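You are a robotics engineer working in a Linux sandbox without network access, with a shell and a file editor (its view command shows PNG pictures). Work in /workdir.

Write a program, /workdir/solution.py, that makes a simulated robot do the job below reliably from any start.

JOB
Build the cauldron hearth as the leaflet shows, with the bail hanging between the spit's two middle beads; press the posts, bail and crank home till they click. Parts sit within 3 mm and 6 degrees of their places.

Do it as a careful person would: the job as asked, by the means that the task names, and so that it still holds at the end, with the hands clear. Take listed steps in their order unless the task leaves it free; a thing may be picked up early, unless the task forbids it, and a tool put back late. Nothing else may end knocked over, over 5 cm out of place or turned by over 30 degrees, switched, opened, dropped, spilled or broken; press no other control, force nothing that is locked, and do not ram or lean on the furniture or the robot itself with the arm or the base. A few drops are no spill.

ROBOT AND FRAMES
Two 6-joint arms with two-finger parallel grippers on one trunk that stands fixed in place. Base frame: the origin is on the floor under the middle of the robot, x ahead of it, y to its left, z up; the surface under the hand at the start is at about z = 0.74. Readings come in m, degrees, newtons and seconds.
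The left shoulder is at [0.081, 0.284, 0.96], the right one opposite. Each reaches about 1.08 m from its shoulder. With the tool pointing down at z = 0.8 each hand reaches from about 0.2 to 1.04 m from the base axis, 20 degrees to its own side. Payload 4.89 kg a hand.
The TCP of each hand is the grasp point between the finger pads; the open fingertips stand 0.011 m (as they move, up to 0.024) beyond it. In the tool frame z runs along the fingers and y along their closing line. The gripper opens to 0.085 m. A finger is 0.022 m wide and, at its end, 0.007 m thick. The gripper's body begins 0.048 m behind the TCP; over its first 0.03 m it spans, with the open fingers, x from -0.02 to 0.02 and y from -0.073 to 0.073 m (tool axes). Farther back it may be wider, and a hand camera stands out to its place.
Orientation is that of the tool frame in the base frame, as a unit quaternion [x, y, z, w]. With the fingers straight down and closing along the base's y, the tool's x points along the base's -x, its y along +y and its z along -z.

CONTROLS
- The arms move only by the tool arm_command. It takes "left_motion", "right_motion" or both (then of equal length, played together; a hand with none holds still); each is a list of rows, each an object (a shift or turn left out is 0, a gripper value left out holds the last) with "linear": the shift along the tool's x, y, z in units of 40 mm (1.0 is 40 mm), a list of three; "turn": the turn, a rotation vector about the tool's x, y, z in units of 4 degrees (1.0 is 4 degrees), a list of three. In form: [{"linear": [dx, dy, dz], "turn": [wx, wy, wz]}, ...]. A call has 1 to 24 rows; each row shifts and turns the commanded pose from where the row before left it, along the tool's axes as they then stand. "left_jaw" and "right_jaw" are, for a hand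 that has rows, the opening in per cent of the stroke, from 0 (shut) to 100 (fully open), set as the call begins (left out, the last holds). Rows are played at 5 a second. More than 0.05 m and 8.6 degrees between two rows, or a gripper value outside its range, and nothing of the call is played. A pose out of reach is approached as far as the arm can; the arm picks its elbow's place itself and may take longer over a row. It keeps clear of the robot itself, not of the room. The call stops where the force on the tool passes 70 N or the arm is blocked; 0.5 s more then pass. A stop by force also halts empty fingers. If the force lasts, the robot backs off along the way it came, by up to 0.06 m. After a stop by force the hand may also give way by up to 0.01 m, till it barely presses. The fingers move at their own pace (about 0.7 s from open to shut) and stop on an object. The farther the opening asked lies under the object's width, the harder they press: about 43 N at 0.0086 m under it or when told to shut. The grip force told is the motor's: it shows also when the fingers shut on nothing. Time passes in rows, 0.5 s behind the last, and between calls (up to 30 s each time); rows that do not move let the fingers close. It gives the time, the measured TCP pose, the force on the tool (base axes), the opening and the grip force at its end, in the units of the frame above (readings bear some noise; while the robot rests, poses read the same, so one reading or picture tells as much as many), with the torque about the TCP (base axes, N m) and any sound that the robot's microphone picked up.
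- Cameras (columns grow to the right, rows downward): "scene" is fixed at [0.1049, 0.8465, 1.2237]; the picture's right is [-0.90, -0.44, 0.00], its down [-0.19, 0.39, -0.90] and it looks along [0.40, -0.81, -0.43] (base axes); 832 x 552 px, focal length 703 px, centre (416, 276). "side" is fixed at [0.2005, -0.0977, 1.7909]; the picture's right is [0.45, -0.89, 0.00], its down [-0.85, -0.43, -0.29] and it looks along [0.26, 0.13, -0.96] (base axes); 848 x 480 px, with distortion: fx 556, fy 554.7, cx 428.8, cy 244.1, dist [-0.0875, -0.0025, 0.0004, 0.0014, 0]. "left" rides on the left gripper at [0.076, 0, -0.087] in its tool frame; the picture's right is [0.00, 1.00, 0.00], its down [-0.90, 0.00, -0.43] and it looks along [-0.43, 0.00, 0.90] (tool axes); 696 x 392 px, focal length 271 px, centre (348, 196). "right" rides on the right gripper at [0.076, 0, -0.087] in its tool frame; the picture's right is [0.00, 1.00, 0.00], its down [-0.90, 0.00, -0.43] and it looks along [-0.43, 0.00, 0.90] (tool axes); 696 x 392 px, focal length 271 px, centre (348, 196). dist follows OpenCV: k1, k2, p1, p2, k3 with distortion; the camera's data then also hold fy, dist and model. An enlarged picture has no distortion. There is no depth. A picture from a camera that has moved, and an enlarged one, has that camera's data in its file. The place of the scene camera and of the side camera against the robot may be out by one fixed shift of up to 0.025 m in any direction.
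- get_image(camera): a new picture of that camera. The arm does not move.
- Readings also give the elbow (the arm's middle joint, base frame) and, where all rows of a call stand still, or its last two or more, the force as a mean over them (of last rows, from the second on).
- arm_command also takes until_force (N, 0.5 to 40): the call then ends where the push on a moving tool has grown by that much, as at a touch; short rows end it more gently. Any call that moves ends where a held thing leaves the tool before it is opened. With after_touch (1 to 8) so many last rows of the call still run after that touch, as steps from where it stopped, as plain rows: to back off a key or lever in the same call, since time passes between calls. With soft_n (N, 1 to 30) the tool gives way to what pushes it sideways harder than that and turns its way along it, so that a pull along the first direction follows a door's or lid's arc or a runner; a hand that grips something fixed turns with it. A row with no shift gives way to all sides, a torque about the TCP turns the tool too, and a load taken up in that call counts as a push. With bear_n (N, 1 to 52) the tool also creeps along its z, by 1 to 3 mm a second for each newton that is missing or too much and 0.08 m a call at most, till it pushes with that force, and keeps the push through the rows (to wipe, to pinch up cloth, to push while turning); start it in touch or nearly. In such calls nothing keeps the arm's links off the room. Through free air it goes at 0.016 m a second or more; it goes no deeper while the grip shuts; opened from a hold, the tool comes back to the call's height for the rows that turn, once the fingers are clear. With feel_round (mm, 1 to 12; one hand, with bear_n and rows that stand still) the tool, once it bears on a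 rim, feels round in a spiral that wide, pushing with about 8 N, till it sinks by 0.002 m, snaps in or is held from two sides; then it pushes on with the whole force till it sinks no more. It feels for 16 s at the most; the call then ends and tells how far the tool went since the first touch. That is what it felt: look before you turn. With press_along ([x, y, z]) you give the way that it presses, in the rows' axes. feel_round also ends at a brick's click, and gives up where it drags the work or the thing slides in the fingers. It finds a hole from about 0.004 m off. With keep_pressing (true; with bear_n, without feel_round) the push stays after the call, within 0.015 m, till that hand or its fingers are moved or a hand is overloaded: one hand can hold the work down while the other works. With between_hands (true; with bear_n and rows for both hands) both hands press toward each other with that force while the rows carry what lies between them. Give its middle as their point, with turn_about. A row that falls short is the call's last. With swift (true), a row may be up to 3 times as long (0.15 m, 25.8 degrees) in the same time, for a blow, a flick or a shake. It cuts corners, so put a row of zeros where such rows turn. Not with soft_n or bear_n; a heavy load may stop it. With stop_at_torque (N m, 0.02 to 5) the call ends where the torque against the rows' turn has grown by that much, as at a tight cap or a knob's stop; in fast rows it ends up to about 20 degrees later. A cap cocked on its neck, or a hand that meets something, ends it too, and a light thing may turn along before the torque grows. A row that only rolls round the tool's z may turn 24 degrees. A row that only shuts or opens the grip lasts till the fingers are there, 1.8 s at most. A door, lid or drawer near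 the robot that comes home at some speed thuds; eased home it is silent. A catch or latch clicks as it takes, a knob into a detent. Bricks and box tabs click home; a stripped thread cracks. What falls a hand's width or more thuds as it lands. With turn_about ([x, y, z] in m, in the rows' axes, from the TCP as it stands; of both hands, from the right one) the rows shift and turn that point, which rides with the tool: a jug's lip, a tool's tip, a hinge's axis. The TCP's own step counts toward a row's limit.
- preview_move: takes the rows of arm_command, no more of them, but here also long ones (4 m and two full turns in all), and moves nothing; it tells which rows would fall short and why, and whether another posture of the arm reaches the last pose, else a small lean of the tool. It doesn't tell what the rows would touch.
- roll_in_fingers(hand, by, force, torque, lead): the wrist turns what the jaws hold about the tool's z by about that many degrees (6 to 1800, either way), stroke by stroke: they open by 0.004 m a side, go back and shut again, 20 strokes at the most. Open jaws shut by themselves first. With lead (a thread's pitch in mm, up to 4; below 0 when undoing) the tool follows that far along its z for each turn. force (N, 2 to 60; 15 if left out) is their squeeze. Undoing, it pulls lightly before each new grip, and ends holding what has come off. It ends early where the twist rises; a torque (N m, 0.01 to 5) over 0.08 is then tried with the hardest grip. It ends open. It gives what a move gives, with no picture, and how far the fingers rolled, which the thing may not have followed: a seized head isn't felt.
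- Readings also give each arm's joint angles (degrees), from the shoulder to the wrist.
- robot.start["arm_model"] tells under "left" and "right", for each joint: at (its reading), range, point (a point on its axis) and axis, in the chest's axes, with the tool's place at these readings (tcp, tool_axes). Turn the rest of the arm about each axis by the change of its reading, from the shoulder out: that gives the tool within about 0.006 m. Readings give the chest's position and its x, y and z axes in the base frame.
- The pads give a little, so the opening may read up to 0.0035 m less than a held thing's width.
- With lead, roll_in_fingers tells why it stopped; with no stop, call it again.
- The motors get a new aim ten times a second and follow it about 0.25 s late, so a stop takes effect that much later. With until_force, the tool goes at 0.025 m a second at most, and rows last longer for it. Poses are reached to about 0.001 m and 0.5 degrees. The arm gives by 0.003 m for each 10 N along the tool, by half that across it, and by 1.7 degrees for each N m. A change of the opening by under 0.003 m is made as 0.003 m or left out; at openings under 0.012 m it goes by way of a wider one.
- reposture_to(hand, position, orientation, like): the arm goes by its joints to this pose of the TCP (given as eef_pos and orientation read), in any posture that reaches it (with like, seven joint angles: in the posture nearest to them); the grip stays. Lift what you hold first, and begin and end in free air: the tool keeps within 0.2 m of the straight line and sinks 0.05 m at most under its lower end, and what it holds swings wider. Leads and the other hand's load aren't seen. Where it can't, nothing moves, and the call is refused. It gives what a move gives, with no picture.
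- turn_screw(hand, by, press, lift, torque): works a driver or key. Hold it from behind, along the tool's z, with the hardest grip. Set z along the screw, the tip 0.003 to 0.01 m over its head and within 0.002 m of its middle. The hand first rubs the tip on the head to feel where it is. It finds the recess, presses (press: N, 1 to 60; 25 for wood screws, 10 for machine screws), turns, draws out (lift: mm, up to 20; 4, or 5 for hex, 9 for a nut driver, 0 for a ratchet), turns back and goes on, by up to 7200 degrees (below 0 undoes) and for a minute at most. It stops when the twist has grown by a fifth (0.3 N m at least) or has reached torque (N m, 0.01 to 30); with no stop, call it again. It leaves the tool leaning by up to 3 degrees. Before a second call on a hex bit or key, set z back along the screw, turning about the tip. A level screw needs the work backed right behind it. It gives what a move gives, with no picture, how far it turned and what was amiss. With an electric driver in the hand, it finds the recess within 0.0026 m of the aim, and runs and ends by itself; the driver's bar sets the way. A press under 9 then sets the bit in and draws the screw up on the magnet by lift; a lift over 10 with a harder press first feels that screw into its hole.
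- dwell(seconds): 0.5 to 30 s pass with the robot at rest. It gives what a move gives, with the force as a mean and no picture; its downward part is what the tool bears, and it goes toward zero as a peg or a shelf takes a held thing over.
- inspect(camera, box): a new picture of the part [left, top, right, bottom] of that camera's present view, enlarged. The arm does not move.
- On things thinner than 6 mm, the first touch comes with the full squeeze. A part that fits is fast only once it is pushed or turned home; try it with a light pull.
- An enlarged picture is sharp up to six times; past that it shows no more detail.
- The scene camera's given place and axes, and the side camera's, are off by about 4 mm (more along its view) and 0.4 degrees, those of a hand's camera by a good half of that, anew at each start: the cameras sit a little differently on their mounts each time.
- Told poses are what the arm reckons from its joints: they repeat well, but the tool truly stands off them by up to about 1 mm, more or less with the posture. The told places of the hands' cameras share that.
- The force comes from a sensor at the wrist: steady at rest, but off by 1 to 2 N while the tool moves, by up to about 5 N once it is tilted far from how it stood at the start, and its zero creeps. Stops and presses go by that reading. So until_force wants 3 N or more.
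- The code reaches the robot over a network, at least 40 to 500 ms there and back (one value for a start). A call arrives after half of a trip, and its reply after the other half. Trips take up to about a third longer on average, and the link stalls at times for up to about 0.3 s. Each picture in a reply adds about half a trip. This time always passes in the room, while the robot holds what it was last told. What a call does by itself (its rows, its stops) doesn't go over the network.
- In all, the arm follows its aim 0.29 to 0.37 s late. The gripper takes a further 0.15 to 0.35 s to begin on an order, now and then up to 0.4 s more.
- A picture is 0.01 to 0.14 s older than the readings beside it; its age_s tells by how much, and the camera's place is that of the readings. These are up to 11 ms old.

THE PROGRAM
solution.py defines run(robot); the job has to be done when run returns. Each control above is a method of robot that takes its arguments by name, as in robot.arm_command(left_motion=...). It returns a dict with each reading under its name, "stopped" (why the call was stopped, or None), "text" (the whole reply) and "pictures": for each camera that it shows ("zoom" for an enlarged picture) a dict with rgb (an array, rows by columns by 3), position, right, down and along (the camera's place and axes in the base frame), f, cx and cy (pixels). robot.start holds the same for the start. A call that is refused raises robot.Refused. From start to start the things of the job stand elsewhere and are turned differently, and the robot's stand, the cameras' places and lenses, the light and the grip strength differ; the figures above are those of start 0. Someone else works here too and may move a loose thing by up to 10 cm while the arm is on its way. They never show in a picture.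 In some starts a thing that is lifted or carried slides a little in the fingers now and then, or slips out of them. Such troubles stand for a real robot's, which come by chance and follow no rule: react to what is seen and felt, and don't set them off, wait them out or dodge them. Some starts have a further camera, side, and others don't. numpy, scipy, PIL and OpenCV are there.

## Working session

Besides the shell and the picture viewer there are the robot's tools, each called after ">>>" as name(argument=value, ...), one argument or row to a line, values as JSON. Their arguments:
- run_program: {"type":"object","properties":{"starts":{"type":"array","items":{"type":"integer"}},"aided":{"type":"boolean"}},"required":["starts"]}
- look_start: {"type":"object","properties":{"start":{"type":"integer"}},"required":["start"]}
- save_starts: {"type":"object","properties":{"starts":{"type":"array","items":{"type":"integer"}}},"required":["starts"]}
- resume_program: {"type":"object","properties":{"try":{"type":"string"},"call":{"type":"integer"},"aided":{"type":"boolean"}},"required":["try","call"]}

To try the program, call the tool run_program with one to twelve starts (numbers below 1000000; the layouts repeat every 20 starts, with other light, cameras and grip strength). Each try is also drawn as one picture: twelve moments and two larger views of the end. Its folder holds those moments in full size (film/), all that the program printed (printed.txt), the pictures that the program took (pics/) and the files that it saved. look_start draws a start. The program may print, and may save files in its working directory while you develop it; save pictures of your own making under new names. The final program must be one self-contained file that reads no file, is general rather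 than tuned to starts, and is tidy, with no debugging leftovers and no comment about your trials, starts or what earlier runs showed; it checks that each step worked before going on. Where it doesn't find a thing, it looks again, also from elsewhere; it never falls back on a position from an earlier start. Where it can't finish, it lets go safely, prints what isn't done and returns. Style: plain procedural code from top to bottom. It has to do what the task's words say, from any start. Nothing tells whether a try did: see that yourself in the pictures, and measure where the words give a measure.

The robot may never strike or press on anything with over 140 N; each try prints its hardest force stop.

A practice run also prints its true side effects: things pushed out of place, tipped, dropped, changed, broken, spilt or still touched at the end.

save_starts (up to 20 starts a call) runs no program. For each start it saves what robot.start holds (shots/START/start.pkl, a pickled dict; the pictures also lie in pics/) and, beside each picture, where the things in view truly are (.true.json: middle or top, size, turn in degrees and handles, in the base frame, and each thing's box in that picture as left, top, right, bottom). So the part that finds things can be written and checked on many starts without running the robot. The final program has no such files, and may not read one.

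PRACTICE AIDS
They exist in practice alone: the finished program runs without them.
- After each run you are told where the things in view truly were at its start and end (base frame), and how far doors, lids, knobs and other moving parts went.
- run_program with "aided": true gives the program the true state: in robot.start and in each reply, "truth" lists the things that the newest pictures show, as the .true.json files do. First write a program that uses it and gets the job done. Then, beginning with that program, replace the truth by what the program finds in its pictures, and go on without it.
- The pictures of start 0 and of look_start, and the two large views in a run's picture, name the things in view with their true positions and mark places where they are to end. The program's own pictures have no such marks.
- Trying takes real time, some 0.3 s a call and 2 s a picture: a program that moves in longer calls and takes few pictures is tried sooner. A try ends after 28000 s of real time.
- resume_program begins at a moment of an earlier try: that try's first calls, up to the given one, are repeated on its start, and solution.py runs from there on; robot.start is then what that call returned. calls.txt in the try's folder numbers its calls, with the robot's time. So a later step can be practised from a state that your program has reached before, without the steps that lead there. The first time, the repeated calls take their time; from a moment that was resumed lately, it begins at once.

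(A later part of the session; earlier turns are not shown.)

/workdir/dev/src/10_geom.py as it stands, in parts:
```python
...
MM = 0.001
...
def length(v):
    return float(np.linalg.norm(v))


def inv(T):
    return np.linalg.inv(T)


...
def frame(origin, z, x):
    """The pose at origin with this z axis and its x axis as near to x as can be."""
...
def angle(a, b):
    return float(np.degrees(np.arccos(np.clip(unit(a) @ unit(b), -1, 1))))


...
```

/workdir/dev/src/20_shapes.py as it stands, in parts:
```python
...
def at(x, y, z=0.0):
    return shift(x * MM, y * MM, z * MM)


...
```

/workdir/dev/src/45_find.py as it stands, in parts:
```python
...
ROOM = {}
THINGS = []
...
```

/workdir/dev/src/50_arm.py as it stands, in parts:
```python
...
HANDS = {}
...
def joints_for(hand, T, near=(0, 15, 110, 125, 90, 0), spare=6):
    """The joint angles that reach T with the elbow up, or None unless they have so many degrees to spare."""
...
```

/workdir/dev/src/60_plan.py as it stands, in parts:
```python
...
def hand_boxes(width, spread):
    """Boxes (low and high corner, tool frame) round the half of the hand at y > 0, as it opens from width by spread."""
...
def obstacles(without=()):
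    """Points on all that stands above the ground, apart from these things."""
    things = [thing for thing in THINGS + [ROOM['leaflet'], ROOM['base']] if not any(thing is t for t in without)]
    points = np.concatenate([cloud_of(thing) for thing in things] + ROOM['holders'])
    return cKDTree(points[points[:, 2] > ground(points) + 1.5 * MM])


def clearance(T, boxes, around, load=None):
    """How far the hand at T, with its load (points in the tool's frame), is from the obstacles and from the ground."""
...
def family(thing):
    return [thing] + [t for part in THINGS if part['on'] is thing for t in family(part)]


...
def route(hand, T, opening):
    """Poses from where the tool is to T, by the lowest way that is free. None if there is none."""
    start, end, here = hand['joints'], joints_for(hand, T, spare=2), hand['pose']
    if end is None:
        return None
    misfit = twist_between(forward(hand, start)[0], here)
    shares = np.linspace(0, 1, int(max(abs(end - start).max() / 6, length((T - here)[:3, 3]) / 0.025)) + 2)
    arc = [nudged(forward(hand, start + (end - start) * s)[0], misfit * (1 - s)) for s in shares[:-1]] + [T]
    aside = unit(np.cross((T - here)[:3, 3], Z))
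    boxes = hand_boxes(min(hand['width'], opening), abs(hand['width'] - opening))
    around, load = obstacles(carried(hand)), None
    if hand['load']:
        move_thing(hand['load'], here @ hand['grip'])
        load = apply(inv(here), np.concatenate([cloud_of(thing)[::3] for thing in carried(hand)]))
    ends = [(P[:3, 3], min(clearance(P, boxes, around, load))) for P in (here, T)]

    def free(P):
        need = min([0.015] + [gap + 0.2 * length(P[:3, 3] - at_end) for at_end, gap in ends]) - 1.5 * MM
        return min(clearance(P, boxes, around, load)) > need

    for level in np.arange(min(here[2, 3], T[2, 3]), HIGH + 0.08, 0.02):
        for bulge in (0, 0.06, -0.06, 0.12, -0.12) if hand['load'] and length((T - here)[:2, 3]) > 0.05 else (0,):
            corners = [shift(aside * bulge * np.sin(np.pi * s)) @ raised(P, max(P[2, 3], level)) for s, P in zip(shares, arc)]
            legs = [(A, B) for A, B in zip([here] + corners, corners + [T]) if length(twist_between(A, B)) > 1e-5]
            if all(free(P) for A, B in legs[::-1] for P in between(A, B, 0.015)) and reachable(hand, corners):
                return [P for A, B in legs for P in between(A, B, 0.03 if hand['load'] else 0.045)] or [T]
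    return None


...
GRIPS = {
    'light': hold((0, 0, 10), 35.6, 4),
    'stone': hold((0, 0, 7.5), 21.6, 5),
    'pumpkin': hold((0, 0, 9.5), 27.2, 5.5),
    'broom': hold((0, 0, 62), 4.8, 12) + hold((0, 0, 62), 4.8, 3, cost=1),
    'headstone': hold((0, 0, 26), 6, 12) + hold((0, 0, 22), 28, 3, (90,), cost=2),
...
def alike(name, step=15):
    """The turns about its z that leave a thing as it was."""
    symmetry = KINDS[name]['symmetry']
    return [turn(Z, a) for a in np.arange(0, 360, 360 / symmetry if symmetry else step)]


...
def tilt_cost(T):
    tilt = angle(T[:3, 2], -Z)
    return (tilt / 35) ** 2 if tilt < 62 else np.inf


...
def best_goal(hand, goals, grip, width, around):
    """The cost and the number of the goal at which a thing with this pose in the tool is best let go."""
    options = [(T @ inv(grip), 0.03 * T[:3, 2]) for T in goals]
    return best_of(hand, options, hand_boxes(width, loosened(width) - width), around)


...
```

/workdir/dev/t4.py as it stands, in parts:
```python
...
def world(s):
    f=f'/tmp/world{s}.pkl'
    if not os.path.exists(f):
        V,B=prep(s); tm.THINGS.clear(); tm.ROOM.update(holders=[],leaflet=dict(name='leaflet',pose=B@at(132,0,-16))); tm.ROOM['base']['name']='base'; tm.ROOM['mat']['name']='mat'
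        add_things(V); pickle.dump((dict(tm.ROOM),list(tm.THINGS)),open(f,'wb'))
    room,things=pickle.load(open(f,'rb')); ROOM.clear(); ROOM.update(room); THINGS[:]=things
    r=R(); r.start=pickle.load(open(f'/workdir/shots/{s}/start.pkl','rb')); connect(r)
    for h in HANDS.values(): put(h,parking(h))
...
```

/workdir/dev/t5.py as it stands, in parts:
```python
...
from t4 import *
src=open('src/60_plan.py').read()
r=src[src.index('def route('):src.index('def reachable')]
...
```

```bash
cd /workdir/dev; python3 - <<'E'
s=open('src/60_plan.py').read()
s=s.replace("""    ends = [(P[:3, 3], min(clearance(P, boxes, around, load))) for P in (here, T)]

    def free(P):
        need = min([0.015] + [gap + 0.2 * length(P[:3, 3] - at_end) for at_end, gap in ends]) - 1.5 * MM
        return min(clearance(P, boxes, around, load)) > need
""","""    least = min([MM] + [0.5 * min(clearance(P, boxes, around, load)) for P in (here, T)])

    def free(P):
        need = min([0.013] + [least + 0.3 * length((P - corner)[:2, 3]) for corner in (here, T)])
        return min(clearance(P, boxes, around, load)) >= need
""")
open('src/60_plan.py','w').write(s)
E
cat > t6.py <<'E'
from t4 import *
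for s in (0,1):
    world(s); B=ROOM['base']
    th=[t for t in THINGS if t['name']=='crank'][0]
    print(th['pose'], (inv(B['pose'])@th['pose'])[:3,3])
    around=obstacles(family(th))
    ax=frame([0,0,0.13165],-Y,Z)
    goals=[B['pose']@ax@at(0,0,98)@sp for sp in alike('spit')]
    h=HANDS['right']
    for g in GRIPS['crank']:
        T=th['pose']@g['tool']
        if tilt_cost(T)<3: print(round(angle(T[:3,2],-Z)),np.round(clearance(T,hand_boxes(g['width'],0.01),around),4),joints_for(h,T,spare=-20),best_goal(h,goals,inv(g['tool']),g['width'],around))
E
python3 t6.py
```

```text
[[-0.2954 -0.1901 -0.9363  0.4909]
 [-0.8507 -0.3937  0.3484 -0.3222]
 [-0.4348  0.8994 -0.0454  0.7538]
 [ 0.      0.      0.      1.    ]] [-0.005  -0.3597 -0.0087]
52 [ 0.0102 -0.0272] [ -3.6011  65.9114 153.1288 271.4349  92.7799  22.216 ] (np.float64(2.2617715930126767), 18)
52 [ 0.0075 -0.0317] [ -2.9507  67.2657 152.8719 272.5112  93.2951  22.6135] (np.float64(2.462245935787882), 18)
52 [ 0.0102 -0.0228] [ -4.2353  64.5245 153.3649 270.3011  92.2775  21.8288] (np.float64(2.2567654638563943), 18)
52 [ 0.0102 -0.0266] [ -3.5859  65.9131 153.2854 271.5928  92.792   22.2253] (np.float64(2.2627917361684706), 18)
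52 [ 0.0075 -0.031 ] [ -2.9326  67.2718 153.0275 272.6723  93.3095  22.6246] (np.float64(2.3590411931621644), 18)
52 [ 0.0102 -0.0221] [ -4.223   64.5211 153.5224 270.4549  92.2872  21.8363] (np.float64(2.2577728742002963), 18)
41 [ 0.0162 -0.0083] [ -8.7947  50.8387 156.3858 248.2778  84.799   18.399 ] (np.float64(1.4095448617855968), 18)
41 [ 0.0129 -0.0119] [ -8.3075  52.4381 156.5401 250.0638  85.1191  18.7677] (np.float64(1.4141709473764095), 18)
41 [ 0.0204 -0.0047] [ -9.2715  49.3223 156.2258 246.5672  84.4878  18.0355] (np.float64(1.3500871675353299), 17)
41 [ 0.0162 -0.0075] [ -8.8201  50.7107 156.5435 248.3057  84.7823  18.3798] (np.float64(1.410132229131663), 18)
41 [ 0.0129 -0.0111] [ -8.3316  52.3202 156.6988 250.1032  85.1032  18.7495] (np.float64(1.414768304325226), 18)
41 [ 0.0204 -0.0039] [ -9.2979  49.1849 156.3823 246.5843  84.4704  18.0155] (np.float64(1.3506580250915539), 17)
31 [ 0.03   -0.0067] [-12.3961  33.9576 155.315  218.2691  79.3793  13.7981] (np.float64(0.7381435897591504), 17)
31 [ 0.0298 -0.0093] [-12.0828  35.0747 155.8727 219.9949  79.5313  14.0767] (np.float64(0.7996573483651648), 18)
31 [ 0.0272 -0.0041] [-12.6981  32.9011 154.7424 216.5903  79.233   13.5292] (np.float64(0.7343115108040905), 17)
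31 [ 0.03   -0.0057] [-12.4405  33.6846 155.4327 218.1066  79.3577  13.7585] (np.float64(0.7384716194103822), 17)
31 [ 0.03   -0.0083] [-12.1273  34.8034 155.993  219.8366  79.5097  14.0371] (np.float64(0.7999658941169564), 18)
31 [ 0.0277 -0.0032] [-12.7424  32.627  154.8577 216.424   79.2115  13.4898] (np.float64(0.734636125287192), 17)
21 [ 0.03   -0.0048] [-14.5747  22.3029 150.3516 189.1772  76.1325   9.17  ] (np.float64(0.3591374666694701), 17)
21 [ 0.03   -0.0062] [-14.3984  22.5491 151.1354 190.2488  76.1827   9.344 ] (np.float64(0.3626095841846813), 17)
21 [ 0.026  -0.0033] [-14.7446  22.09   149.5628 188.1352  76.0842   9.0021] (np.float64(0.3557137704013278), 17)
21 [ 0.03   -0.0038] [-14.6239  22.0057 150.4104 188.9271  76.1185   9.1214] (np.float64(0.35928774846421063), 17)
21 [ 0.03   -0.0052] [-14.4483  22.2459 151.1955 189.9939  76.1684   9.2947] (np.float64(0.36276133690742635), 17)
21 [ 0.0264 -0.0023] [-14.7932  21.7986 149.6203 187.8898  76.0704   8.9542] (np.float64(0.3558625715032489), 17)
16 [ 0.0249 -0.0027] [-15.7036  17.8978 142.9878 164.8004  74.4579   4.8785] (np.float64(0.21554481006518159), 17)
16 [ 0.0294 -0.0029] [-15.6238  17.5411 143.8485 165.3266  74.4634   4.9611] (np.float64(0.21859440813573952), 17)
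16 [ 0.0209 -0.0024] [-15.7808  18.259  142.1241 164.2764  74.4526   4.7985] (np.float64(0.2125407485575096), 17)
16 [ 0.0257 -0.0016] [-15.7506  17.6559 142.9936 164.5512  74.4547   4.8297] (np.float64(0.21556297546700873), 17)
16 [ 0.03   -0.0019] [-15.6716  17.2937 143.8544 165.0717  74.4601   4.9116] (np.float64(0.21861230797895792), 17)
16 [ 0.0218 -0.0013] [-15.8271  18.0224 142.1299 164.0328  74.4495   4.7505] (np.float64(0.21255916535336303), 17)
18 [ 0.0173 -0.0038] [-16.1154  18.7486 134.376  144.4592  73.8515   1.031 ] (np.float64(0.3061509438012051), 17)
18 [ 0.0224 -0.0029] [-16.1029  18.0883 135.2433 144.6682  73.848    1.0427] (np.float64(0.30875328194469687), 17)
18 [ 0.0125 -0.0048] [-16.1278  19.4023 133.5048 144.2396  73.8545   1.0192] (np.float64(0.3035899224267168), 17)
18 [ 0.0179 -0.0028] [-16.1577  18.5746 134.3388 144.2359  73.8579   0.9875] (np.float64(0.30607080325378), 17)
18 [ 0.023  -0.0019] [-16.1459  17.9111 135.2053 144.4407  73.8546   0.9986] (np.float64(0.3086713762899318), 17)
18 [ 0.0133 -0.0037] [-16.1696  19.2315 133.4683 144.0203  73.8609   0.9762] (np.float64(0.3035115217707669), 17)
26 [ 0.0096 -0.0059] [-16.0313  22.7716 125.1129 126.7574  73.9709  -2.3515] (np.float64(0.6297352118006397), 17)
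26 [ 0.0153 -0.0038] [-16.0607  21.9755 125.9469 126.7874  73.9815  -2.3801] (np.float64(0.6320186513287378), 17)
26 [ 0.0042 -0.008 ] [-16.0025  23.5598 124.2724 126.7128  73.9606  -2.3236] (np.float64(0.6276154238104823), 17)
26 [ 0.01   -0.0049] [-16.0686  22.6583 125.0405 126.5616  73.9843  -2.3877] (np.float64(0.6295837324083989), 17)
26 [ 0.0157 -0.0028] [-16.0984  21.8608 125.8736 126.5894  73.9951  -2.4167] (np.float64(0.6318663775308754), 17)
26 [ 0.0045 -0.007 ] [-16.0394  23.4479 124.2007 126.5192  73.9739  -2.3594] (np.float64(0.6274666342873476), 17)
36 [ 0.     -0.0076] [-15.6143  28.6938 115.567  110.7997  74.5874  -5.3454] (np.float64(1.1856411795254005), 17)
36 [ 0.0059 -0.0045] [-15.6747  27.8507 116.3534 110.7292  74.6206  -5.3976] (np.float64(1.1873055835135755), 17)
36 [ 0.     -0.0108] [-15.5551  29.5309 114.772  110.8554  74.5548  -5.2942] (np.float64(1.1840014936310277), 17)
36 [ 0.     -0.0067] [-15.6467  28.6305 115.463  110.625   74.6052  -5.3734] (np.float64(1.1854469534475822), 17)
36 [ 0.0059 -0.0036] [-15.7074  27.7871 116.2487 110.5534  74.6386  -5.4259] (np.float64(1.187108071078352), 17)
36 [ 0.     -0.0099] [-15.5872  29.4679 114.6687 110.6817  74.5725  -5.322 ] (np.float64(1.1838104935714657), 17)
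47 [ 0.     -0.0091] [-14.9514  35.7463 105.9575  96.0566  75.5663  -8.0005] (np.float64(1.9730147950879635), 17)
47 [ 0.    -0.005] [-15.0353  34.9021 106.6857  95.9255  75.6265  -8.0616] (np.float64(1.9741876296693506), 17)
47 [ 0.     -0.0132] [-14.8688  36.5866 105.2192  96.1735  75.5071  -7.9404] (np.float64(1.9718571466085575), 17)
47 [ 0.     -0.0083] [-14.9794  35.7249 105.8239  95.8967  75.5863  -8.0207] (np.float64(1.9727959193756706), 17)
47 [ 0.     -0.0042] [-15.0634  34.8808 106.5516  95.7653  75.6466  -8.082 ] (np.float64(1.9739658471846135), 17)
47 [ 0.     -0.0124] [-14.8967  36.565  105.0861  96.0138  75.527   -7.9605] (np.float64(1.9716411131645315), 17)
47 [ 0.     -0.0091] [-14.9551  35.7375 105.9391  96.0148  75.5677 171.9962] (np.float64(2.703391461739226), 17)
47 [ 0.     -0.0132] [-14.8731  36.5783 105.2026  96.1339  75.509  172.0554] (np.float64(2.7055962789264023), 17)
47 [ 0.    -0.005] [-15.0384  34.8932 106.6652  95.8817  75.6273 171.9361] (np.float64(2.701164714097912), 17)
47 [ 0.     -0.0083] [-14.9831  35.7163 105.8054  95.8548  75.5877 171.976 ] (np.float64(2.703788152115923), 17)
47 [ 0.     -0.0124] [-14.9009  36.5569 105.0694  95.9742  75.5289 172.0353] (np.float64(2.705988544461279), 17)
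47 [ 0.     -0.0042] [-15.0665  34.8722 106.531   95.7214  75.6473 171.9159] (np.float64(2.7015658806213168), 17)
36 [ 0.     -0.0076] [-15.6133  28.6849 115.5795 110.8265  74.578  174.6659] (np.float64(1.8197112538280844), 17)
36 [ 0.     -0.0108] [-15.5539  29.5221 114.7843 110.8814  74.5455 174.717 ] (np.float64(1.822534779213961), 17)
36 [ 0.0059 -0.0045] [-15.6739  27.8416 116.3662 110.7567  74.6113 174.6138] (np.float64(1.8168591275125543), 17)
36 [ 0.     -0.0067] [-15.6458  28.6214 115.4755 110.6517  74.5959 174.6378] (np.float64(1.8200453802749181), 17)
36 [ 0.     -0.0099] [-15.5861  29.459  114.681  110.7077  74.5632 174.6891] (np.float64(1.8228649880466372), 17)
36 [ 0.0059 -0.0036] [-15.7067  27.7778 116.2615 110.5807  74.6292 174.5856] (np.float64(1.8171972027892214), 17)
26 [ 0.0096 -0.0059] [-16.031   22.767  125.1183 126.7625  73.9683 177.6508] (np.float64(1.1812563731095826), 17)
26 [ 0.0042 -0.008 ] [-16.0023  23.5553 124.2777 126.7176  73.9581 177.6786] (np.float64(1.1845885899886912), 17)
26 [ 0.0153 -0.0038] [-16.0605  21.9709 125.9522 126.7927  73.9787 177.6223] (np.float64(1.177893285701444), 17)
26 [ 0.01   -0.0049] [-16.0684  22.6537 125.0458 126.5667  73.9817 177.6146] (np.float64(1.1814938197410574), 17)
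26 [ 0.0045 -0.007 ] [-16.0392  23.4433 124.206  126.524   73.9713 177.6427] (np.float64(1.1848232509478542), 17)
26 [ 0.0157 -0.0028] [-16.0983  21.8562 125.879  126.5946  73.9923 177.5857] (np.float64(1.178133536695454), 17)
18 [ 0.0173 -0.0038] [ -16.1154   18.7456  134.3802  144.46     73.8513 -178.9697] (np.float64(0.7849080150633593), 17)
18 [ 0.0125 -0.0048] [ -16.1278   19.3994  133.509   144.2406   73.8545 -178.9813] (np.float64(0.7886216109670335), 17)
18 [ 0.0224 -0.0029] [ -16.103    18.0854  135.2475  144.6689   73.8478 -178.9581] (np.float64(0.7811606222075825), 17)
18 [ 0.0179 -0.0028] [ -16.1577   18.5716  134.3429  144.2367   73.8578 -179.0132] (np.float64(0.7850238195929423), 17)
18 [ 0.0133 -0.0037] [ -16.1695   19.2285  133.4724  144.0213   73.8608 -179.0242] (np.float64(0.7887356847638829), 17)
18 [ 0.023  -0.0019] [ -16.1459   17.9081  135.2095  144.4414   73.8543 -179.0023] (np.float64(0.7812781556217402), 17)
16 [ 0.0249 -0.0027] [ -15.7032   17.8962  142.9917  164.8028   74.4579 -175.1211] (np.float64(0.6285534256519404), 17)
16 [ 0.0209 -0.0024] [ -15.7804   18.2573  142.128   164.2788   74.4527 -175.2011] (np.float64(0.6326088600275437), 17)
16 [ 0.0294 -0.0029] [ -15.6234   17.5395  143.8524  165.329    74.4634 -175.0385] (np.float64(0.6244682459551647), 17)
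16 [ 0.0257 -0.0016] [ -15.7503   17.6542  142.9976  164.5536   74.4547 -175.1699] (np.float64(0.6285290003496269), 17)
16 [ 0.0218 -0.0013] [ -15.8268   18.0207  142.1338  164.0351   74.4495 -175.2491] (np.float64(0.6325839051120163), 17)
16 [ 0.03   -0.0019] [ -15.6712   17.292   143.8583  165.0741   74.4601 -175.088 ] (np.float64(0.6244443642556802), 17)
21 [ 0.03   -0.0048] [ -14.5739   22.304   150.3551  189.182    76.1327 -170.8292] (np.float64(0.7098248588023286), 17)
21 [ 0.026  -0.0033] [ -14.7439   22.0909  149.5664  188.1399   76.0844 -170.9971] (np.float64(0.7141460100565566), 17)
21 [ 0.03   -0.0062] [ -14.3976   22.5503  151.1389  190.2538   76.1829 -170.6552] (np.float64(0.7054792927394853), 17)
21 [ 0.03   -0.0038] [ -14.6231   22.0067  150.4139  188.9319   76.1187 -170.8778] (np.float64(0.709636014019331), 17)
21 [ 0.0264 -0.0023] [ -14.7924   21.7995  149.6239  187.8945   76.0706 -171.0451] (np.float64(0.7139574532833364), 17)
21 [ 0.03   -0.0052] [ -14.4475   22.247   151.1991  189.9988   76.1687 -170.7045] (np.float64(0.7052902033996926), 17)
31 [ 0.03   -0.0067] [ -12.3948   33.9628  155.3177  218.2773   79.3799 -166.2008] (np.float64(1.0269064305284115), 17)
31 [ 0.0272 -0.0041] [ -12.6968   32.9059  154.7451  216.598    79.2336 -166.4697] (np.float64(1.031432487913544), 17)
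31 [ 0.03   -0.0093] [ -12.0815   35.0803  155.8754  220.0034   79.5319 -165.9221] (np.float64(1.0940121651440946), 18)
31 [ 0.03   -0.0057] [ -12.4392   33.6898  155.4354  218.1147   79.3583 -166.2403] (np.float64(1.0265208763421727), 17)
31 [ 0.0277 -0.0032] [ -12.7411   32.6318  154.8604  216.4318   79.2121 -166.5091] (np.float64(1.0310475049733523), 17)
31 [ 0.03   -0.0083] [ -12.1261   34.809   155.9957  219.8452   79.5102 -165.9617] (np.float64(1.093647295062984), 18)
41 [ 0.03   -0.0083] [  -8.7925   50.8459  156.3866  248.2859   84.8004 -161.5993] (np.float64(1.6406715065303206), 18)
41 [ 0.029  -0.0047] [  -9.2707   49.3307  156.2279  246.5789   84.489  -161.9644] (np.float64(1.5824009434882582), 17)
41 [ 0.03   -0.0119] [  -8.3052   52.4454  156.5407  250.0719   85.1206 -161.2306] (np.float64(1.635584607489121), 18)
41 [ 0.03   -0.0075] [  -8.8179   50.718   156.5442  248.3138   84.7838 -161.6185] (np.float64(1.6400226837171017), 18)
41 [ 0.0297 -0.0039] [  -9.2972   49.1933  156.3844  246.5961   84.4717 -161.9844] (np.float64(1.5817692498848963), 17)
41 [ 0.03   -0.0111] [  -8.3294   52.3276  156.6995  250.1113   85.1047 -161.2488] (np.float64(1.6349315710431251), 18)
52 [ 0.03   -0.0096] [  -3.5984   65.9184  153.1275  271.4405   92.7822 -157.7823] (np.float64(2.4112139170300506), 18)
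52 [ 0.03   -0.0051] [  -4.2325   64.5312  153.3638  270.3065   92.2797 -158.1695] (np.float64(2.416318891441019), 18)
52 [ 0.0271 -0.014 ] [  -2.9481   67.2732  152.8703  272.517    93.2972 -157.3849] (np.float64(2.601542404407866), 18)
52 [ 0.03   -0.0089] [  -3.5832   65.9202  153.2841  271.5984   92.7942 -157.773 ] (np.float64(2.4101803255121164), 18)
52 [ 0.03   -0.0044] [  -4.2202   64.5279  153.5213  270.4605   92.2895 -158.162 ] (np.float64(2.4152870479516553), 18)
52 [ 0.0271 -0.0134] [  -2.93     67.2795  153.0259  272.6783   93.3116 -157.3738] (np.float64(2.4962701654206954), 18)
51 [ 0.0072 -0.0254] [  5.3762  59.2727 150.5984 258.3412 107.2164  19.6065] (np.float64(2.394161023731222), 17)
51 [ 0.0014 -0.03  ] [  5.8476  60.648  150.4796 259.4998 107.569   19.9343] (np.float64(2.427629437439824), 17)
51 [ 0.0131 -0.0207] [  4.9157  57.8819 150.6963 257.1418 106.8715  19.2875] (np.float64(2.22446855285647), 17)
51 [ 0.0072 -0.0247] [  5.4554  59.1873 150.734  258.3752 107.2757  19.6615] (np.float64(2.373409715822059), 17)
51 [ 0.0014 -0.0293] [  5.9291  60.567  150.6152 259.5373 107.63    19.9911] (np.float64(2.428650397268807), 17)
51 [ 0.0131 -0.02  ] [  4.9926  57.7919 150.8318 257.1719 106.9292  19.3408] (np.float64(2.2254670509888568), 17)
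39 [ 0.0212 -0.0091] [  1.2308  44.1929 152.6985 234.45   100.37    19.2592] (np.float64(1.3728622441317493), 17)
39 [ 0.0177 -0.0128] [  1.6632  45.5147 152.9521 235.9619 100.6335  19.608 ] (np.float64(1.3774426723742235), 17)
39 [ 0.0254 -0.0054] [  0.8106  42.8947 152.4237 232.9372 100.1137  18.9209] (np.float64(1.3683378080216178), 17)
39 [ 0.0212 -0.0083] [  1.2743  43.9969 152.8212 234.3705 100.3965  19.2943] (np.float64(1.373451288498905), 17)
39 [ 0.0177 -0.012 ] [  1.7084  45.323  153.0763 235.8876 100.6609  19.6445] (np.float64(1.3780407244282324), 17)
39 [ 0.0254 -0.0045] [  0.8525  42.6948 152.545  232.8526 100.1393  18.9546] (np.float64(1.3689178031131077), 17)
27 [ 0.03   -0.0074] [ -2.3606  30.193  150.8659 207.5352  94.6433  17.678 ] (np.float64(0.7559766649377297), 17)
27 [ 0.03   -0.0101] [ -2.0022  30.9048 151.3962 208.752   94.8023  18.0002] (np.float64(0.7601104663190918), 17)
27 [ 0.0256 -0.0047] [ -2.7064  29.4505 150.2659 206.2179  94.4884  17.3678] (np.float64(0.7519032626609103), 17)
27 [ 0.03   -0.0064] [ -2.3434  29.9219 150.9446 207.3416  94.6508  17.6936] (np.float64(0.7562867013274983), 17)
27 [ 0.03   -0.0091] [ -1.9851  30.6915 151.5408 208.68    94.8114  18.0153] (np.float64(0.7604264860834724), 17)
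27 [ 0.0261 -0.0038] [ -2.6899  29.1806 150.3459 206.027   94.4958  17.3826] (np.float64(0.752207360155028), 17)
15 [ 0.0251 -0.0054] [ -5.2185  21.4136 145.7804 182.2713  90.1881  15.4777] (np.float64(0.37536831116750213), 17)
15 [ 0.03   -0.0069] [ -4.9436  21.518  146.5258 183.12    90.2596  15.7431] (np.float64(0.3790416384092099), 17)
15 [ 0.0203 -0.0039] [ -5.4849  21.3311 145.0293 181.4385  90.1187  15.2205] (np.float64(0.3717538449008037), 17)
< truncated lines 134-525 >
...7)
18 [ 0.     -0.0089] [ 13.2567  31.642  107.4743 122.904   98.5347 -68.9058] (np.float64(0.7024682076864519), 17)
18 [ 0.     -0.0117] [ 14.3495  32.5058 106.4189 122.5578  98.2282 -67.8457] (np.float64(0.69243801320119), 17)
18 [ 0.     -0.0092] [ 13.8214  31.9926 106.8675 122.5672  98.3767 -68.3578] (np.float64(0.6972892724099526), 17)
18 [ 0.     -0.0078] [ 13.273   31.5619 107.3901 122.7374  98.5302 -68.8901] (np.float64(0.7022954015260863), 17)
18 [ 0.     -0.0106] [ 14.3649  32.4267 106.3352 122.3928  98.2238 -67.8306] (np.float64(0.6922604682609352), 17)
28 [ 0.     -0.0122] [ 18.5245  35.9129 101.4048 114.8887 107.7544 -62.6187] (np.float64(1.0084133672147386), 17)
28 [ 0.     -0.0097] [ 18.044   35.3859 101.9219 115.0218 107.937  -63.0854] (np.float64(1.0135490987788618), 17)
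28 [ 0.     -0.0148] [ 19.0011  36.4423 100.8776 114.751  107.5721 -62.1567] (np.float64(1.003271352544258), 17)
28 [ 0.     -0.0113] [ 18.5561  35.8584 101.2985 114.7187 107.7423 -62.588 ] (np.float64(1.0080006909121677), 17)
28 [ 0.     -0.0087] [ 18.0761  35.3312 101.8155 114.851  107.9249 -63.0542] (np.float64(1.0131387893480923), 17)
28 [ 0.     -0.0138] [ 19.0323  36.3881 100.7715 114.5816 107.5602 -62.1265] (np.float64(1.0028564641548088), 17)
39 [ 0.     -0.0139] [ 22.5867  40.5098  95.588  105.6103 116.2819 -56.1497] (np.float64(1.5501847398983413), 17)
39 [ 0.     -0.0103] [ 22.1829  39.9208  96.0726 105.6742 116.4878 -56.5367] (np.float64(1.5552933929712753), 17)
39 [ 0.     -0.0175] [ 22.9876  41.1008  95.0933 105.5416 116.0765 -55.7672] (np.float64(1.5450934415067923), 17)
39 [ 0.     -0.0131] [ 22.6307  40.4826  95.4581 105.4349 116.2595 -56.1077] (np.float64(1.549493194931224), 17)
39 [ 0.     -0.0095] [ 22.2274  39.8935  95.9425 105.4982 116.4652 -56.494 ] (np.float64(1.554601660981227), 17)
39 [ 0.     -0.0167] [ 23.031   41.0736  94.9636 105.3669 116.0542 -55.7258] (np.float64(1.5444023604573949), 17)
51 [ 0.     -0.0152] [ 25.9452  45.8471  89.4969  94.8193 123.8862 -48.758 ] (np.float64(2.566075241952829), 17)
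51 [ 0.     -0.0107] [ 25.6175  45.2193  89.9304  94.7934 124.0989 -49.059 ] (np.float64(2.323001130161286), 17)
51 [ 0.     -0.0197] [ 26.2712  46.4773  89.0524  94.8392 123.6739 -48.4602] (np.float64(2.5715647956565353), 17)
51 [ 0.     -0.0145] [ 25.9987  45.8482  89.3428  94.639  123.8514 -48.7091] (np.float64(2.5463389384943174), 17)
51 [ 0.     -0.0101] [ 25.6714  45.2207  89.7762  94.6127 124.064  -49.0093] (np.float64(2.321984355551523), 17)
51 [ 0.    -0.019] [ 26.3242  46.4782  88.8983  94.6593 123.6393 -48.4119] (np.float64(2.5682832213974174), 17)
51 [ 0.     -0.0357] [ 29.8299  41.4679 101.2333 113.3159 133.5687 144.6995] (np.float64(2.404357995374887), 19)
51 [ 0.     -0.0402] [ 30.0659  42.2427 100.5443 113.2091 133.4522 144.9807] (np.float64(2.4102034994719093), 19)
51 [ 0.     -0.0312] [ 29.5913  40.6919 101.9122 113.415  133.6857 144.414 ] (np.float64(2.3985259183805456), 19)
51 [ 0.    -0.035] [ 29.9015  41.4332 101.1204 113.1096 133.5334 144.7851] (np.float64(2.405637208004935), 19)
51 [ 0.     -0.0395] [ 30.1369  42.2082 100.4318 113.0041 133.4171 145.0653] (np.float64(2.4114911999470423), 19)
51 [ 0.     -0.0305] [ 29.6635  40.657  101.799  113.2073 133.6504 144.5007] (np.float64(2.3997960625216077), 19)
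39 [ 0.     -0.0088] [ 27.1279  36.1064 109.1726 129.913  126.7082 133.6791] (np.float64(1.4119939870369926), 18)
39 [ 0.     -0.0124] [ 27.4752  36.8231 108.4611 129.669  126.6155 134.0964] (np.float64(1.5366147917618904), 19)
39 [ 0.     -0.0052] [ 26.776   35.3883 109.8752 130.1511 126.8007 133.2553] (np.float64(1.407127552077773), 18)
39 [ 0.    -0.008] [ 27.1939  36.0308 109.0945 129.7118 126.6907 133.7585] (np.float64(1.4126481803309747), 18)
39 [ 0.     -0.0116] [ 27.5406  36.7482 108.3833 129.4695 126.5978 134.1749] (np.float64(1.5373788714566263), 19)
39 [ 0.     -0.0044] [ 26.8427  35.3121 109.7968 129.9483 126.7833 133.3357] (np.float64(1.4077773619117548), 18)
28 [ 0.     -0.0071] [ 23.3534  31.5346 116.2763 143.7487 117.983  124.4646] (np.float64(0.7782705975282728), 18)
28 [ 0.     -0.0097] [ 23.8201  32.1453 115.5812 143.4171 117.9473 124.9937] (np.float64(0.7827946441445194), 18)
28 [ 0.     -0.0046] [ 22.8798  30.9229 116.9636 144.0756 118.0169 123.9275] (np.float64(0.7737938306615615), 18)
28 [ 0.     -0.0062] [ 23.4092  31.422  116.2301 143.5605 117.9789 124.5275] (np.float64(0.7786436464191371), 18)
28 [ 0.     -0.0087] [ 23.8754  32.0339 115.5352 143.2306 117.9431 125.0561] (np.float64(0.7831711672283137), 18)
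28 [ 0.     -0.0036] [ 22.9361  30.809  116.9172 143.8856 118.0131 123.991 ] (np.float64(0.7741633280719802), 18)
18 [ 0.     -0.0052] [ 18.4475  28.0589 122.6195 155.2934 107.5871 116.5139] (np.float64(0.38571933479861825), 18)
18 [ 0.     -0.0066] [ 19.0386  28.532  121.9642 154.9241 107.6329 117.1324] (np.float64(0.38980413712208256), 18)
18 [ 0.     -0.0038] [ 17.8478  27.5867 123.2667 155.6577 107.5385 115.8867] (np.float64(0.3816866709743803), 18)
18 [ 0.     -0.0041] [ 18.4861  27.9104 122.6036 155.1168 107.5902 116.5544] (np.float64(0.3858848435228483), 18)
18 [ 0.     -0.0055] [ 19.077   28.3852 121.9485 154.7493 107.6358 117.1727] (np.float64(0.3899714358063571), 18)
18 [ 0.     -0.0027] [ 17.8866  27.4365 123.2508 155.4793 107.5417 115.9274] (np.float64(0.38185037214051293), 18)
12 [ 0.    -0.003] [ 12.4386  25.8468 128.2401 164.7161  95.7135 109.4274] (np.float64(0.23114544769456036), 18)
12 [ 0.     -0.0032] [ 13.143   26.1343 127.6574 164.3509  95.843  110.123 ] (np.float64(0.2347604228483401), 18)
12 [ 0.     -0.0028] [ 11.7254  25.5634 128.8143 165.0764  95.5815 108.7234] (np.float64(0.22758221660180333), 18)
12 [ 0.     -0.0019] [ 12.4522  25.6667 128.2515 164.546   95.716  109.4408] (np.float64(0.2311541530541006), 18)
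12 [ 0.     -0.0021] [ 13.1568  25.9561 127.6687 164.1827  95.8455 110.1366] (np.float64(0.23476897627951687), 18)
12 [ 0.     -0.0018] [ 11.7385  25.3811 128.8253 164.9035  95.5839 108.7362] (np.float64(0.22759106573805116), 18)
16 [ 0.     -0.0045] [  5.521   25.2122 132.9122 171.9748  82.688  102.679 ] (np.float64(0.31238701721229273), 18)
16 [ 0.     -0.0035] [  6.3017  25.2704 132.4415 171.6583  82.8755 103.4428] (np.float64(0.3155057153170234), 18)
16 [ 0.     -0.0056] [  4.733   25.1608 133.3725 172.2842  82.5    101.9072] (np.float64(0.3093166078463527), 18)
16 [ 0.     -0.0035] [  5.5021  25.0095 132.9486 171.8062  82.6835 102.6604] (np.float64(0.3122765121130177), 18)
16 [ 0.     -0.0024] [  6.2833  25.0694 132.4777 171.4913  82.8711 103.4248] (np.float64(0.3153932364719841), 18)
16 [ 0.     -0.0045] [  4.7134  24.9564 133.4091 172.1139  82.4954 101.8881] (np.float64(0.3092080540756638), 18)
25 [ 0.     -0.0066] [ -1.798   26.5496 136.4317 177.0289  69.0549  95.8021] (np.float64(0.6277671910750227), 18)
25 [ 0.     -0.0044] [ -1.0048  26.3494 136.1083 176.7982  69.2494  96.625 ] (np.float64(0.6303604412565982), 18)
25 [ 0.     -0.0088] [ -2.5952  26.7576 136.743  177.2505  68.8634  94.9729] (np.float64(0.6252160275840682), 18)
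25 [ 0.     -0.0056] [ -1.8542  26.3339 136.4878 176.8484  69.0413  95.7437] (np.float64(0.6275689437879453), 18)
25 [ 0.     -0.0034] [ -1.0601  26.1349 136.1641 176.6191  69.2357  96.5676] (np.float64(0.6301587223304947), 18)
25 [ 0.     -0.0078] [ -2.6521  26.5408 136.7993 177.0686  68.8499  94.9136] (np.float64(0.6250212112397832), 18)
36 [ 0.     -0.0083] [ -8.8603  29.7428 138.5162 179.1508  55.5088  88.1899] (np.float64(1.1759277019580625), 18)
36 [ 0.    -0.005] [ -8.132   29.2979 138.3711 179.0504  55.6493  89.0562] (np.float64(1.1779546048245157), 18)
36 [ 0.     -0.0116] [ -9.5887  30.1935 138.6478 179.24    55.3743  87.3208] (np.float64(1.173933184406152), 18)
36 [ 0.     -0.0075] [ -8.9522  29.5265 138.5845 178.9408  55.4915  88.0804] (np.float64(1.17567327917911), 18)
36 [ 0.     -0.0042] [ -8.2234  29.0819 138.4393 178.8414  55.6314  88.9477] (np.float64(1.177695865274349), 18)
36 [ 0.     -0.0108] [ -9.6811  29.977  138.7162 179.0292  55.3577  87.2103] (np.float64(1.1736830012839152), 18)
47 [ 0.     -0.0098] [-14.9805  34.1348 138.9947 176.9844  42.7583  78.9471] (np.float64(1.9559507503738196), 18)
47 [ 0.     -0.0055] [-14.3848  33.5019 139.0448 177.0436  42.8016  79.8219] (np.float64(1.9573736096169976), 18)
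47 [ 0.    -0.014] [-15.5738  34.7691 138.9306 176.9137  42.7216  78.0744] (np.float64(1.9545493401834393), 18)
47 [ 0.    -0.009] [-15.1008  33.927  139.0648 176.7168  42.7503  78.7702] (np.float64(1.9556784594285022), 18)
47 [ 0.     -0.0048] [-14.5051  33.2933 139.115  176.7756  42.7923  79.6453] (np.float64(1.9570969979785924), 18)
47 [ 0.     -0.0133] [-15.6943  34.5622 139.0007 176.6466  42.715   77.8971] (np.float64(1.954281287765732), 18)
47 [ 0.     -0.0108] [ -14.9739   34.1312  139.0167  177.0082   42.7579 -101.0459] (np.float64(2.652914440832787), 18)
47 [ 0.     -0.0151] [ -15.5672   34.7675  138.9547  176.941    42.7207 -101.9195] (np.float64(2.655580592251675), 18)
47 [ 0.     -0.0066] [ -14.3784   33.4962  139.065   177.0639   42.8017 -100.1706] (np.float64(2.6502228602912368), 18)
47 [ 0.     -0.0101] [ -15.0945   33.9227  139.0867  176.7395   42.7498 -101.2232] (np.float64(2.653435794351614), 18)
47 [ 0.     -0.0143] [ -15.6878   34.5598  139.0246  176.6725   42.714  -102.0971] (np.float64(2.6560968646903182), 18)
47 [ 0.     -0.0059] [ -14.4989   33.287   139.1351  176.795    42.7923 -100.3475] (np.float64(2.6507493453389825), 18)
36 [ 0.     -0.0083] [ -8.8533  29.7419 138.5334 179.1718  55.5103 -91.8017] (np.float64(1.7658318975262395), 18)
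36 [ 0.     -0.0116] [ -9.5819  30.1931 138.6653 179.2618  55.3757 -92.6711] (np.float64(1.7691050090621774), 18)
36 [ 0.    -0.005] [ -8.1249  29.2967 138.3879 179.0708  55.651  -90.9353] (np.float64(1.7625251878064598), 18)
36 [ 0.     -0.0075] [ -8.9453  29.5255 138.6017 178.9616  55.493  -91.9113] (np.float64(1.766248343057401), 18)
36 [ 0.     -0.0108] [ -9.6744  29.9764 138.7337 179.0507  55.3591 -92.7817] (np.float64(1.769516934518874), 18)
36 [ 0.     -0.0042] [ -8.2163  29.0805 138.456  178.8615  55.633  -91.0438] (np.float64(1.7629461542889668), 18)
25 [ 0.     -0.0066] [ -1.7888  26.5463 136.4453 177.0426  69.0572 -84.1884] (np.float64(1.1263661471996227), 18)
25 [ 0.     -0.0088] [ -2.5862  26.7544 136.7567 177.2644  68.8656 -85.0177] (np.float64(1.1301499501064727), 18)
25 [ 0.     -0.0044] [ -0.9954  26.3461 136.1216 176.8116  69.2517 -83.3653] (np.float64(1.1225467744391435), 18)
25 [ 0.     -0.0056] [ -1.8449  26.3306 136.5013 176.862   69.0435 -84.2467] (np.float64(1.1266591951002192), 18)
25 [ 0.     -0.0078] [ -2.6431  26.5376 136.813  177.0825  68.8521 -85.077 ] (np.float64(1.1304399378188421), 18)
25 [ 0.     -0.0034] [ -1.0508  26.1315 136.1774 176.6325  69.238  -83.4227] (np.float64(1.1228428614010806), 18)
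16 [ 0.     -0.0045] [  5.532   25.2099 132.9235 171.9852  82.6906 -77.3103] (np.float64(0.7300488521229589), 18)
16 [ 0.     -0.0056] [  4.7438  25.1585 133.384  172.2949  82.5026 -78.0822] (np.float64(0.7342148162681471), 18)
16 [ 0.     -0.0035] [  6.3127  25.2682 132.4527 171.6685  82.8782 -76.5464] (np.float64(0.7258508356537833), 18)
16 [ 0.     -0.0035] [  5.5131  25.0072 132.9599 171.8165  82.6861 -77.3288] (np.float64(0.730198219048072), 18)
16 [ 0.     -0.0045] [  4.7243  24.9541 133.4206 172.1245  82.498  -78.1013] (np.float64(0.7343627087417325), 18)
16 [ 0.     -0.0024] [  6.2944  25.0671 132.4889 171.5015  82.8738 -76.5643] (np.float64(0.7260016628117627), 18)
12 [ 0.    -0.003] [ 12.45    25.8459 128.2495 164.7234  95.7155 -70.5613] (np.float64(0.5737720386664807), 18)
12 [ 0.     -0.0028] [ 11.7366  25.5624 128.8239 165.0835  95.5834 -71.2654] (np.float64(0.5782303204152549), 18)
12 [ 0.     -0.0032] [ 13.1544  26.1335 127.6667 164.3581  95.845  -69.8656] (np.float64(0.5692882303169443), 18)
12 [ 0.     -0.0019] [ 12.4636  25.6658 128.2609 164.5533  95.718  -70.5478] (np.float64(0.5737611990348085), 18)
12 [ 0.     -0.0018] [ 11.7498  25.3801 128.8349 164.911   95.5859 -71.2525] (np.float64(0.5782192057081863), 18)
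12 [ 0.     -0.0021] [ 13.1682  25.9553 127.678  164.1898  95.8475 -69.8519] (np.float64(0.5692776726986276), 18)
18 [ 0.     -0.0052] [ 18.4587  28.061  122.6263 155.2987 107.5876 -63.4743] (np.float64(0.6548108838477213), 18)
18 [ 0.     -0.0038] [ 17.8589  27.5885 123.2738 155.6629 107.539  -64.1015] (np.float64(0.6594741247428135), 18)
18 [ 0.     -0.0066] [ 19.0498  28.5344 121.9708 154.9294 107.6334 -62.8557] (np.float64(0.6501313796442256), 18)
18 [ 0.     -0.0041] [ 18.4973  27.9125 122.6105 155.122  107.5906 -63.4338] (np.float64(0.6546204269657228), 18)
18 [ 0.     -0.0027] [ 17.8978  27.4383 123.2578 155.4845 107.5422 -64.0608] (np.float64(0.6592839817478282), 18)
18 [ 0.     -0.0055] [ 19.0883  28.3876 121.955  154.7546 107.6363 -62.8154] (np.float64(0.6499406639763727), 18)
28 [ 0.     -0.0071] [ 23.3645  31.5544 116.2746 143.765  117.9823 -55.532 ] (np.float64(0.9706832466327842), 18)
28 [ 0.     -0.0046] [ 22.8907  30.9411 116.9629 144.0913 118.0159 -56.0689] (np.float64(0.9754536070920605), 18)
28 [ 0.     -0.0097] [ 23.8314  32.1667 115.5784 143.434  117.9469 -55.0032] (np.float64(0.9659100346479836), 18)
28 [ 0.     -0.0062] [ 23.4203  31.4416 116.2285 143.5768 117.9782 -55.4691] (np.float64(0.9702878561548389), 18)
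28 [ 0.     -0.0036] [ 22.947   30.8271 116.9166 143.9013 118.012  -56.0054] (np.float64(0.9750580902293254), 18)
28 [ 0.     -0.0087] [ 23.8867  32.0552 115.5325 143.2475 117.9427 -54.9409] (np.float64(0.9655149074418006), 18)
39 [ 0.     -0.0088] [ 27.1376  36.1091 109.1785 129.9146 126.7054 -46.3092] (np.float64(1.5186467893469164), 18)
39 [ 0.     -0.0052] [ 26.7858  35.391  109.8813 130.1527 126.798  -46.7329] (np.float64(1.5233758916368507), 18)
39 [ 0.     -0.0124] [ 27.4849  36.8259 108.4668 129.6706 126.6126 -45.8919] (np.float64(1.6295807971577392), 19)
39 [ 0.    -0.008] [ 27.2037  36.0335 109.1004 129.7134 126.6879 -46.2297] (np.float64(1.5180148001099563), 18)
39 [ 0.     -0.0044] [ 26.8524  35.3147 109.8028 129.9499 126.7806 -46.6525] (np.float64(1.5227415964137656), 18)
39 [ 0.     -0.0116] [ 27.5503  36.751  108.389  129.471  126.595  -45.8135] (np.float64(1.6288518885502565), 19)
51 [ 0.     -0.0101] [ 29.8328  41.4814 101.2452 113.3451 133.5684 -35.3118] (np.float64(2.3896329362947526), 19)
51 [ 0.     -0.0056] [ 29.594   40.7053 101.9247 113.4459 133.6854 -35.5984] (np.float64(2.394616751661596), 19)
51 [ 0.     -0.0146] [ 30.0689  42.2563 100.5556 113.2366 133.452  -35.0295] (np.float64(2.384695846623834), 19)
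51 [ 0.     -0.0094] [ 29.9044  41.4465 101.1323 113.1384 133.5331 -35.226 ] (np.float64(2.3885475490027654), 19)
51 [ 0.    -0.005] [ 29.6662  40.6703 101.8115 113.2378 133.6501 -35.5115] (np.float64(2.393526318543558), 19)
51 [ 0.     -0.0139] [ 30.1399  42.2216 100.4431 113.0312 133.4168 -34.9447] (np.float64(2.3836159931103067), 19)
```

```bash
cd /workdir/dev; ./mk e4.py
```

```text
1440 ../solution.py
```

>>> run_program(
  starts=[0,3,5],
)

```text
start 0: the program ran to its end; ended at 507 s after 355 calls; force stops 0; side effects: none; picture: runs/011_start0/film.png
truly, at the start (base frame, m): hearth base middle [0.484, 0.038, 0.757], turned -88.0 degrees; fire light middle [0.488, 0.402, 0.762], turned 132.0 degrees; hearth stone middle [0.292, 0.185, 0.753], turned -89.0 degrees; hearth stone middle [0.366, 0.327, 0.753], turned 49.0 degrees; hearth stone middle [0.307, 0.343, 0.753], turned -4.0 degrees; hearth stone middle [0.435, 0.346, 0.753], turned 168.0 degrees; hearth stone middle [0.381, 0.215, 0.753], turned -162.0 degrees; small pumpkin middle [0.308, 0.388, 0.758], turned -127.0 degrees; small pumpkin middle [0.281, 0.233, 0.756], turned 43.0 degrees; toy broom middle [0.552, 0.265, 0.792], turned -88.0 degrees; headstone middle [0.55, 0.33, 0.771], turned -88.0 degrees; lugged cauldron middle [0.459, -0.138, 0.769], turned 2.0 degrees; potion plug middle [0.545, -0.297, 0.77], turned 156.0 degrees; beaded spit middle [0.349, 0.022, 0.762], turned -178.0 degrees; big spit gear middle [0.296, -0.225, 0.75], turned -141.0 degrees; little spit gear middle [0.3, -0.31, 0.749], turned -63.0 degrees
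truly, at the end (base frame, m): hearth base middle [0.484, 0.038, 0.757], turned -88.0 degrees; fire light middle [0.485, 0.038, 0.773], turned 66.0 degrees; hearth stone middle [0.495, 0.072, 0.769], turned -153.0 degrees; hearth stone middle [0.366, 0.327, 0.753], turned 49.0 degrees; hearth stone middle [0.307, 0.343, 0.753], turned -4.0 degrees; hearth stone middle [0.435, 0.346, 0.753], turned 168.0 degrees; hearth stone middle [0.52, 0.039, 0.769], turned -113.0 degrees; small pumpkin middle [0.308, 0.388, 0.758], turned -127.0 degrees; small pumpkin middle [0.436, 0.113, 0.774], turned 7.0 degrees; toy broom middle [0.528, 0.115, 0.808], turned -110.0 degrees; headstone middle [0.534, -0.033, 0.777], turned -88.0 degrees; lugged cauldron middle [0.459, -0.138, 0.769], turned 2.0 degrees; potion plug middle [0.545, -0.297, 0.77], turned 156.0 degrees; beaded spit middle [0.349, 0.022, 0.762], turned -178.0 degrees; big spit gear middle [0.296, -0.225, 0.75], turned -141.0 degrees; little spit gear middle [0.3, -0.31, 0.749], turned -63.0 degrees

start 3: the program ran to its end; ended at 173 s after 87 calls; force stops 0; side effects: none; picture: runs/011_start3/film.png
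truly, at the start (base frame, m): hearth base middle [0.603, -0.16, 0.757], turned -90.0 degrees; fire light middle [0.534, 0.107, 0.762], turned -158.0 degrees; hearth stone middle [0.492, 0.169, 0.753], turned 143.0 degrees; hearth stone middle [0.624, -0.022, 0.753], turned 162.0 degrees; hearth stone middle [0.385, 0.179, 0.747], turned -172.0 degrees; hearth stone middle [0.731, 0.203, 0.752], turned -100.0 degrees; hearth stone middle [0.425, 0.055, 0.753], turned -29.0 degrees; small pumpkin middle [0.599, 0.164, 0.758], turned -170.0 degrees; small pumpkin middle [0.671, 0.205, 0.757], turned -119.0 degrees; toy broom middle [0.68, 0.065, 0.792], turned -90.0 degrees; headstone middle [0.68, 0.13, 0.771], turned -90.0 degrees; lugged cauldron middle [0.562, -0.322, 0.769], turned 90.0 degrees; potion plug middle [0.424, -0.249, 0.77], turned 179.0 degrees; beaded spit middle [0.468, -0.171, 0.762], turned 180.0 degrees; big spit gear middle [0.548, -0.522, 0.75], turned 94.0 degrees; little spit gear middle [0.435, -0.501, 0.751], turned 173.0 degrees
truly, at the end (base frame, m): hearth base middle [0.603, -0.16, 0.757], turned -90.0 degrees; fire light middle [0.603, -0.16, 0.773], turned -176.0 degrees; hearth stone middle [0.492, 0.169, 0.753], turned 143.0 degrees; hearth stone middle [0.624, -0.022, 0.753], turned 162.0 degrees; hearth stone middle [0.385, 0.179, 0.747], turned -172.0 degrees; hearth stone middle [0.731, 0.203, 0.752], turned -100.0 degrees; hearth stone middle [0.425, 0.055, 0.753], turned -29.0 degrees; small pumpkin middle [0.599, 0.164, 0.758], turned -170.0 degrees; small pumpkin middle [0.671, 0.205, 0.757], turned -119.0 degrees; toy broom middle [0.68, 0.065, 0.792], turned -90.0 degrees; headstone middle [0.68, 0.13, 0.771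], turned -90.0 degrees; lugged cauldron middle [0.562, -0.322, 0.769], turned 90.0 degrees; potion plug middle [0.424, -0.249, 0.77], turned 179.0 degrees; beaded spit middle [0.468, -0.171, 0.762], turned 180.0 degrees; big spit gear middle [0.548, -0.522, 0.75], turned 94.0 degrees; little spit gear middle [0.435, -0.501, 0.751], turned 173.0 degrees
            ~~~~~~^^^^^^^^^^^^^^^^^^^^^^^^^^^^^^^
  File "solution.py", line 1343, in fit_in
    hand = take(thing, goals, list(HANDS.values()))
  File "solution.py", line 1271, in take
    raise Trouble(f'there is no grip for the {thing["name"]}')
<run_path>.Trouble: there is no grip for the stone

start 5: the program ran to its end; ended at 504 s after 345 calls; force stops 0; side effects: none; picture: runs/011_start5/film.png
truly, at the start (base frame, m): hearth base middle [0.533, -0.092, 0.757], turned -91.0 degrees; fire light middle [0.364, 0.143, 0.762], turned -66.0 degrees; hearth stone middle [0.365, 0.237, 0.753], turned 146.0 degrees; hearth stone middle [0.359, 0.062, 0.753], turned 43.0 degrees; hearth stone middle [0.435, 0.264, 0.753], turned 147.0 degrees; hearth stone middle [0.556, 0.079, 0.753], turned -67.0 degrees; hearth stone middle [0.46, 0.312, 0.747], turned -55.0 degrees; small pumpkin middle [0.697, 0.172, 0.758], turned 119.0 degrees; small pumpkin middle [0.498, 0.057, 0.758], turned 97.0 degrees; toy broom middle [0.613, 0.131, 0.792], turned -91.0 degrees; headstone middle [0.615, 0.196, 0.771], turned -91.0 degrees; lugged cauldron middle [0.499, -0.267, 0.769], turned -1.0 degrees; potion plug middle [0.557, -0.393, 0.77], turned 27.0 degrees; beaded spit middle [0.397, -0.101, 0.762], turned 179.0 degrees; big spit gear middle [0.477, -0.41, 0.751], turned -124.0 degrees;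 little spit gear middle [0.343, -0.163, 0.751], turned -134.0 degrees
truly, at the end (base frame, m): hearth base middle [0.533, -0.093, 0.757], turned -91.0 degrees; fire light middle [0.533, -0.093, 0.773], turned -85.0 degrees; hearth stone middle [0.366, 0.237, 0.753], turned 146.0 degrees; hearth stone middle [0.545, -0.059, 0.769], turned -37.0 degrees; hearth stone middle [0.435, 0.264, 0.753], turned 147.0 degrees; hearth stone middle [0.569, -0.094, 0.769], turned -69.0 degrees; hearth stone middle [0.46, 0.312, 0.747], turned -55.0 degrees; small pumpkin middle [0.697, 0.172, 0.758], turned 119.0 degrees; small pumpkin middle [0.489, -0.016, 0.774], turned 96.0 degrees; toy broom middle [0.581, -0.018, 0.808], turned -88.0 degrees; headstone middle [0.578, -0.209, 0.767], turned 89.0 degrees; lugged cauldron middle [0.499, -0.267, 0.769], turned -1.0 degrees; potion plug middle [0.557, -0.393, 0.77], turned 27.0 degrees; beaded spit middle [0.398, -0.101, 0.762], turned 179.0 degrees; big spit gear middle [0.477, -0.41, 0.751], turned -124.0 degrees; little spit gear middle [0.343, -0.163, 0.751], turned -134.0 degrees
```

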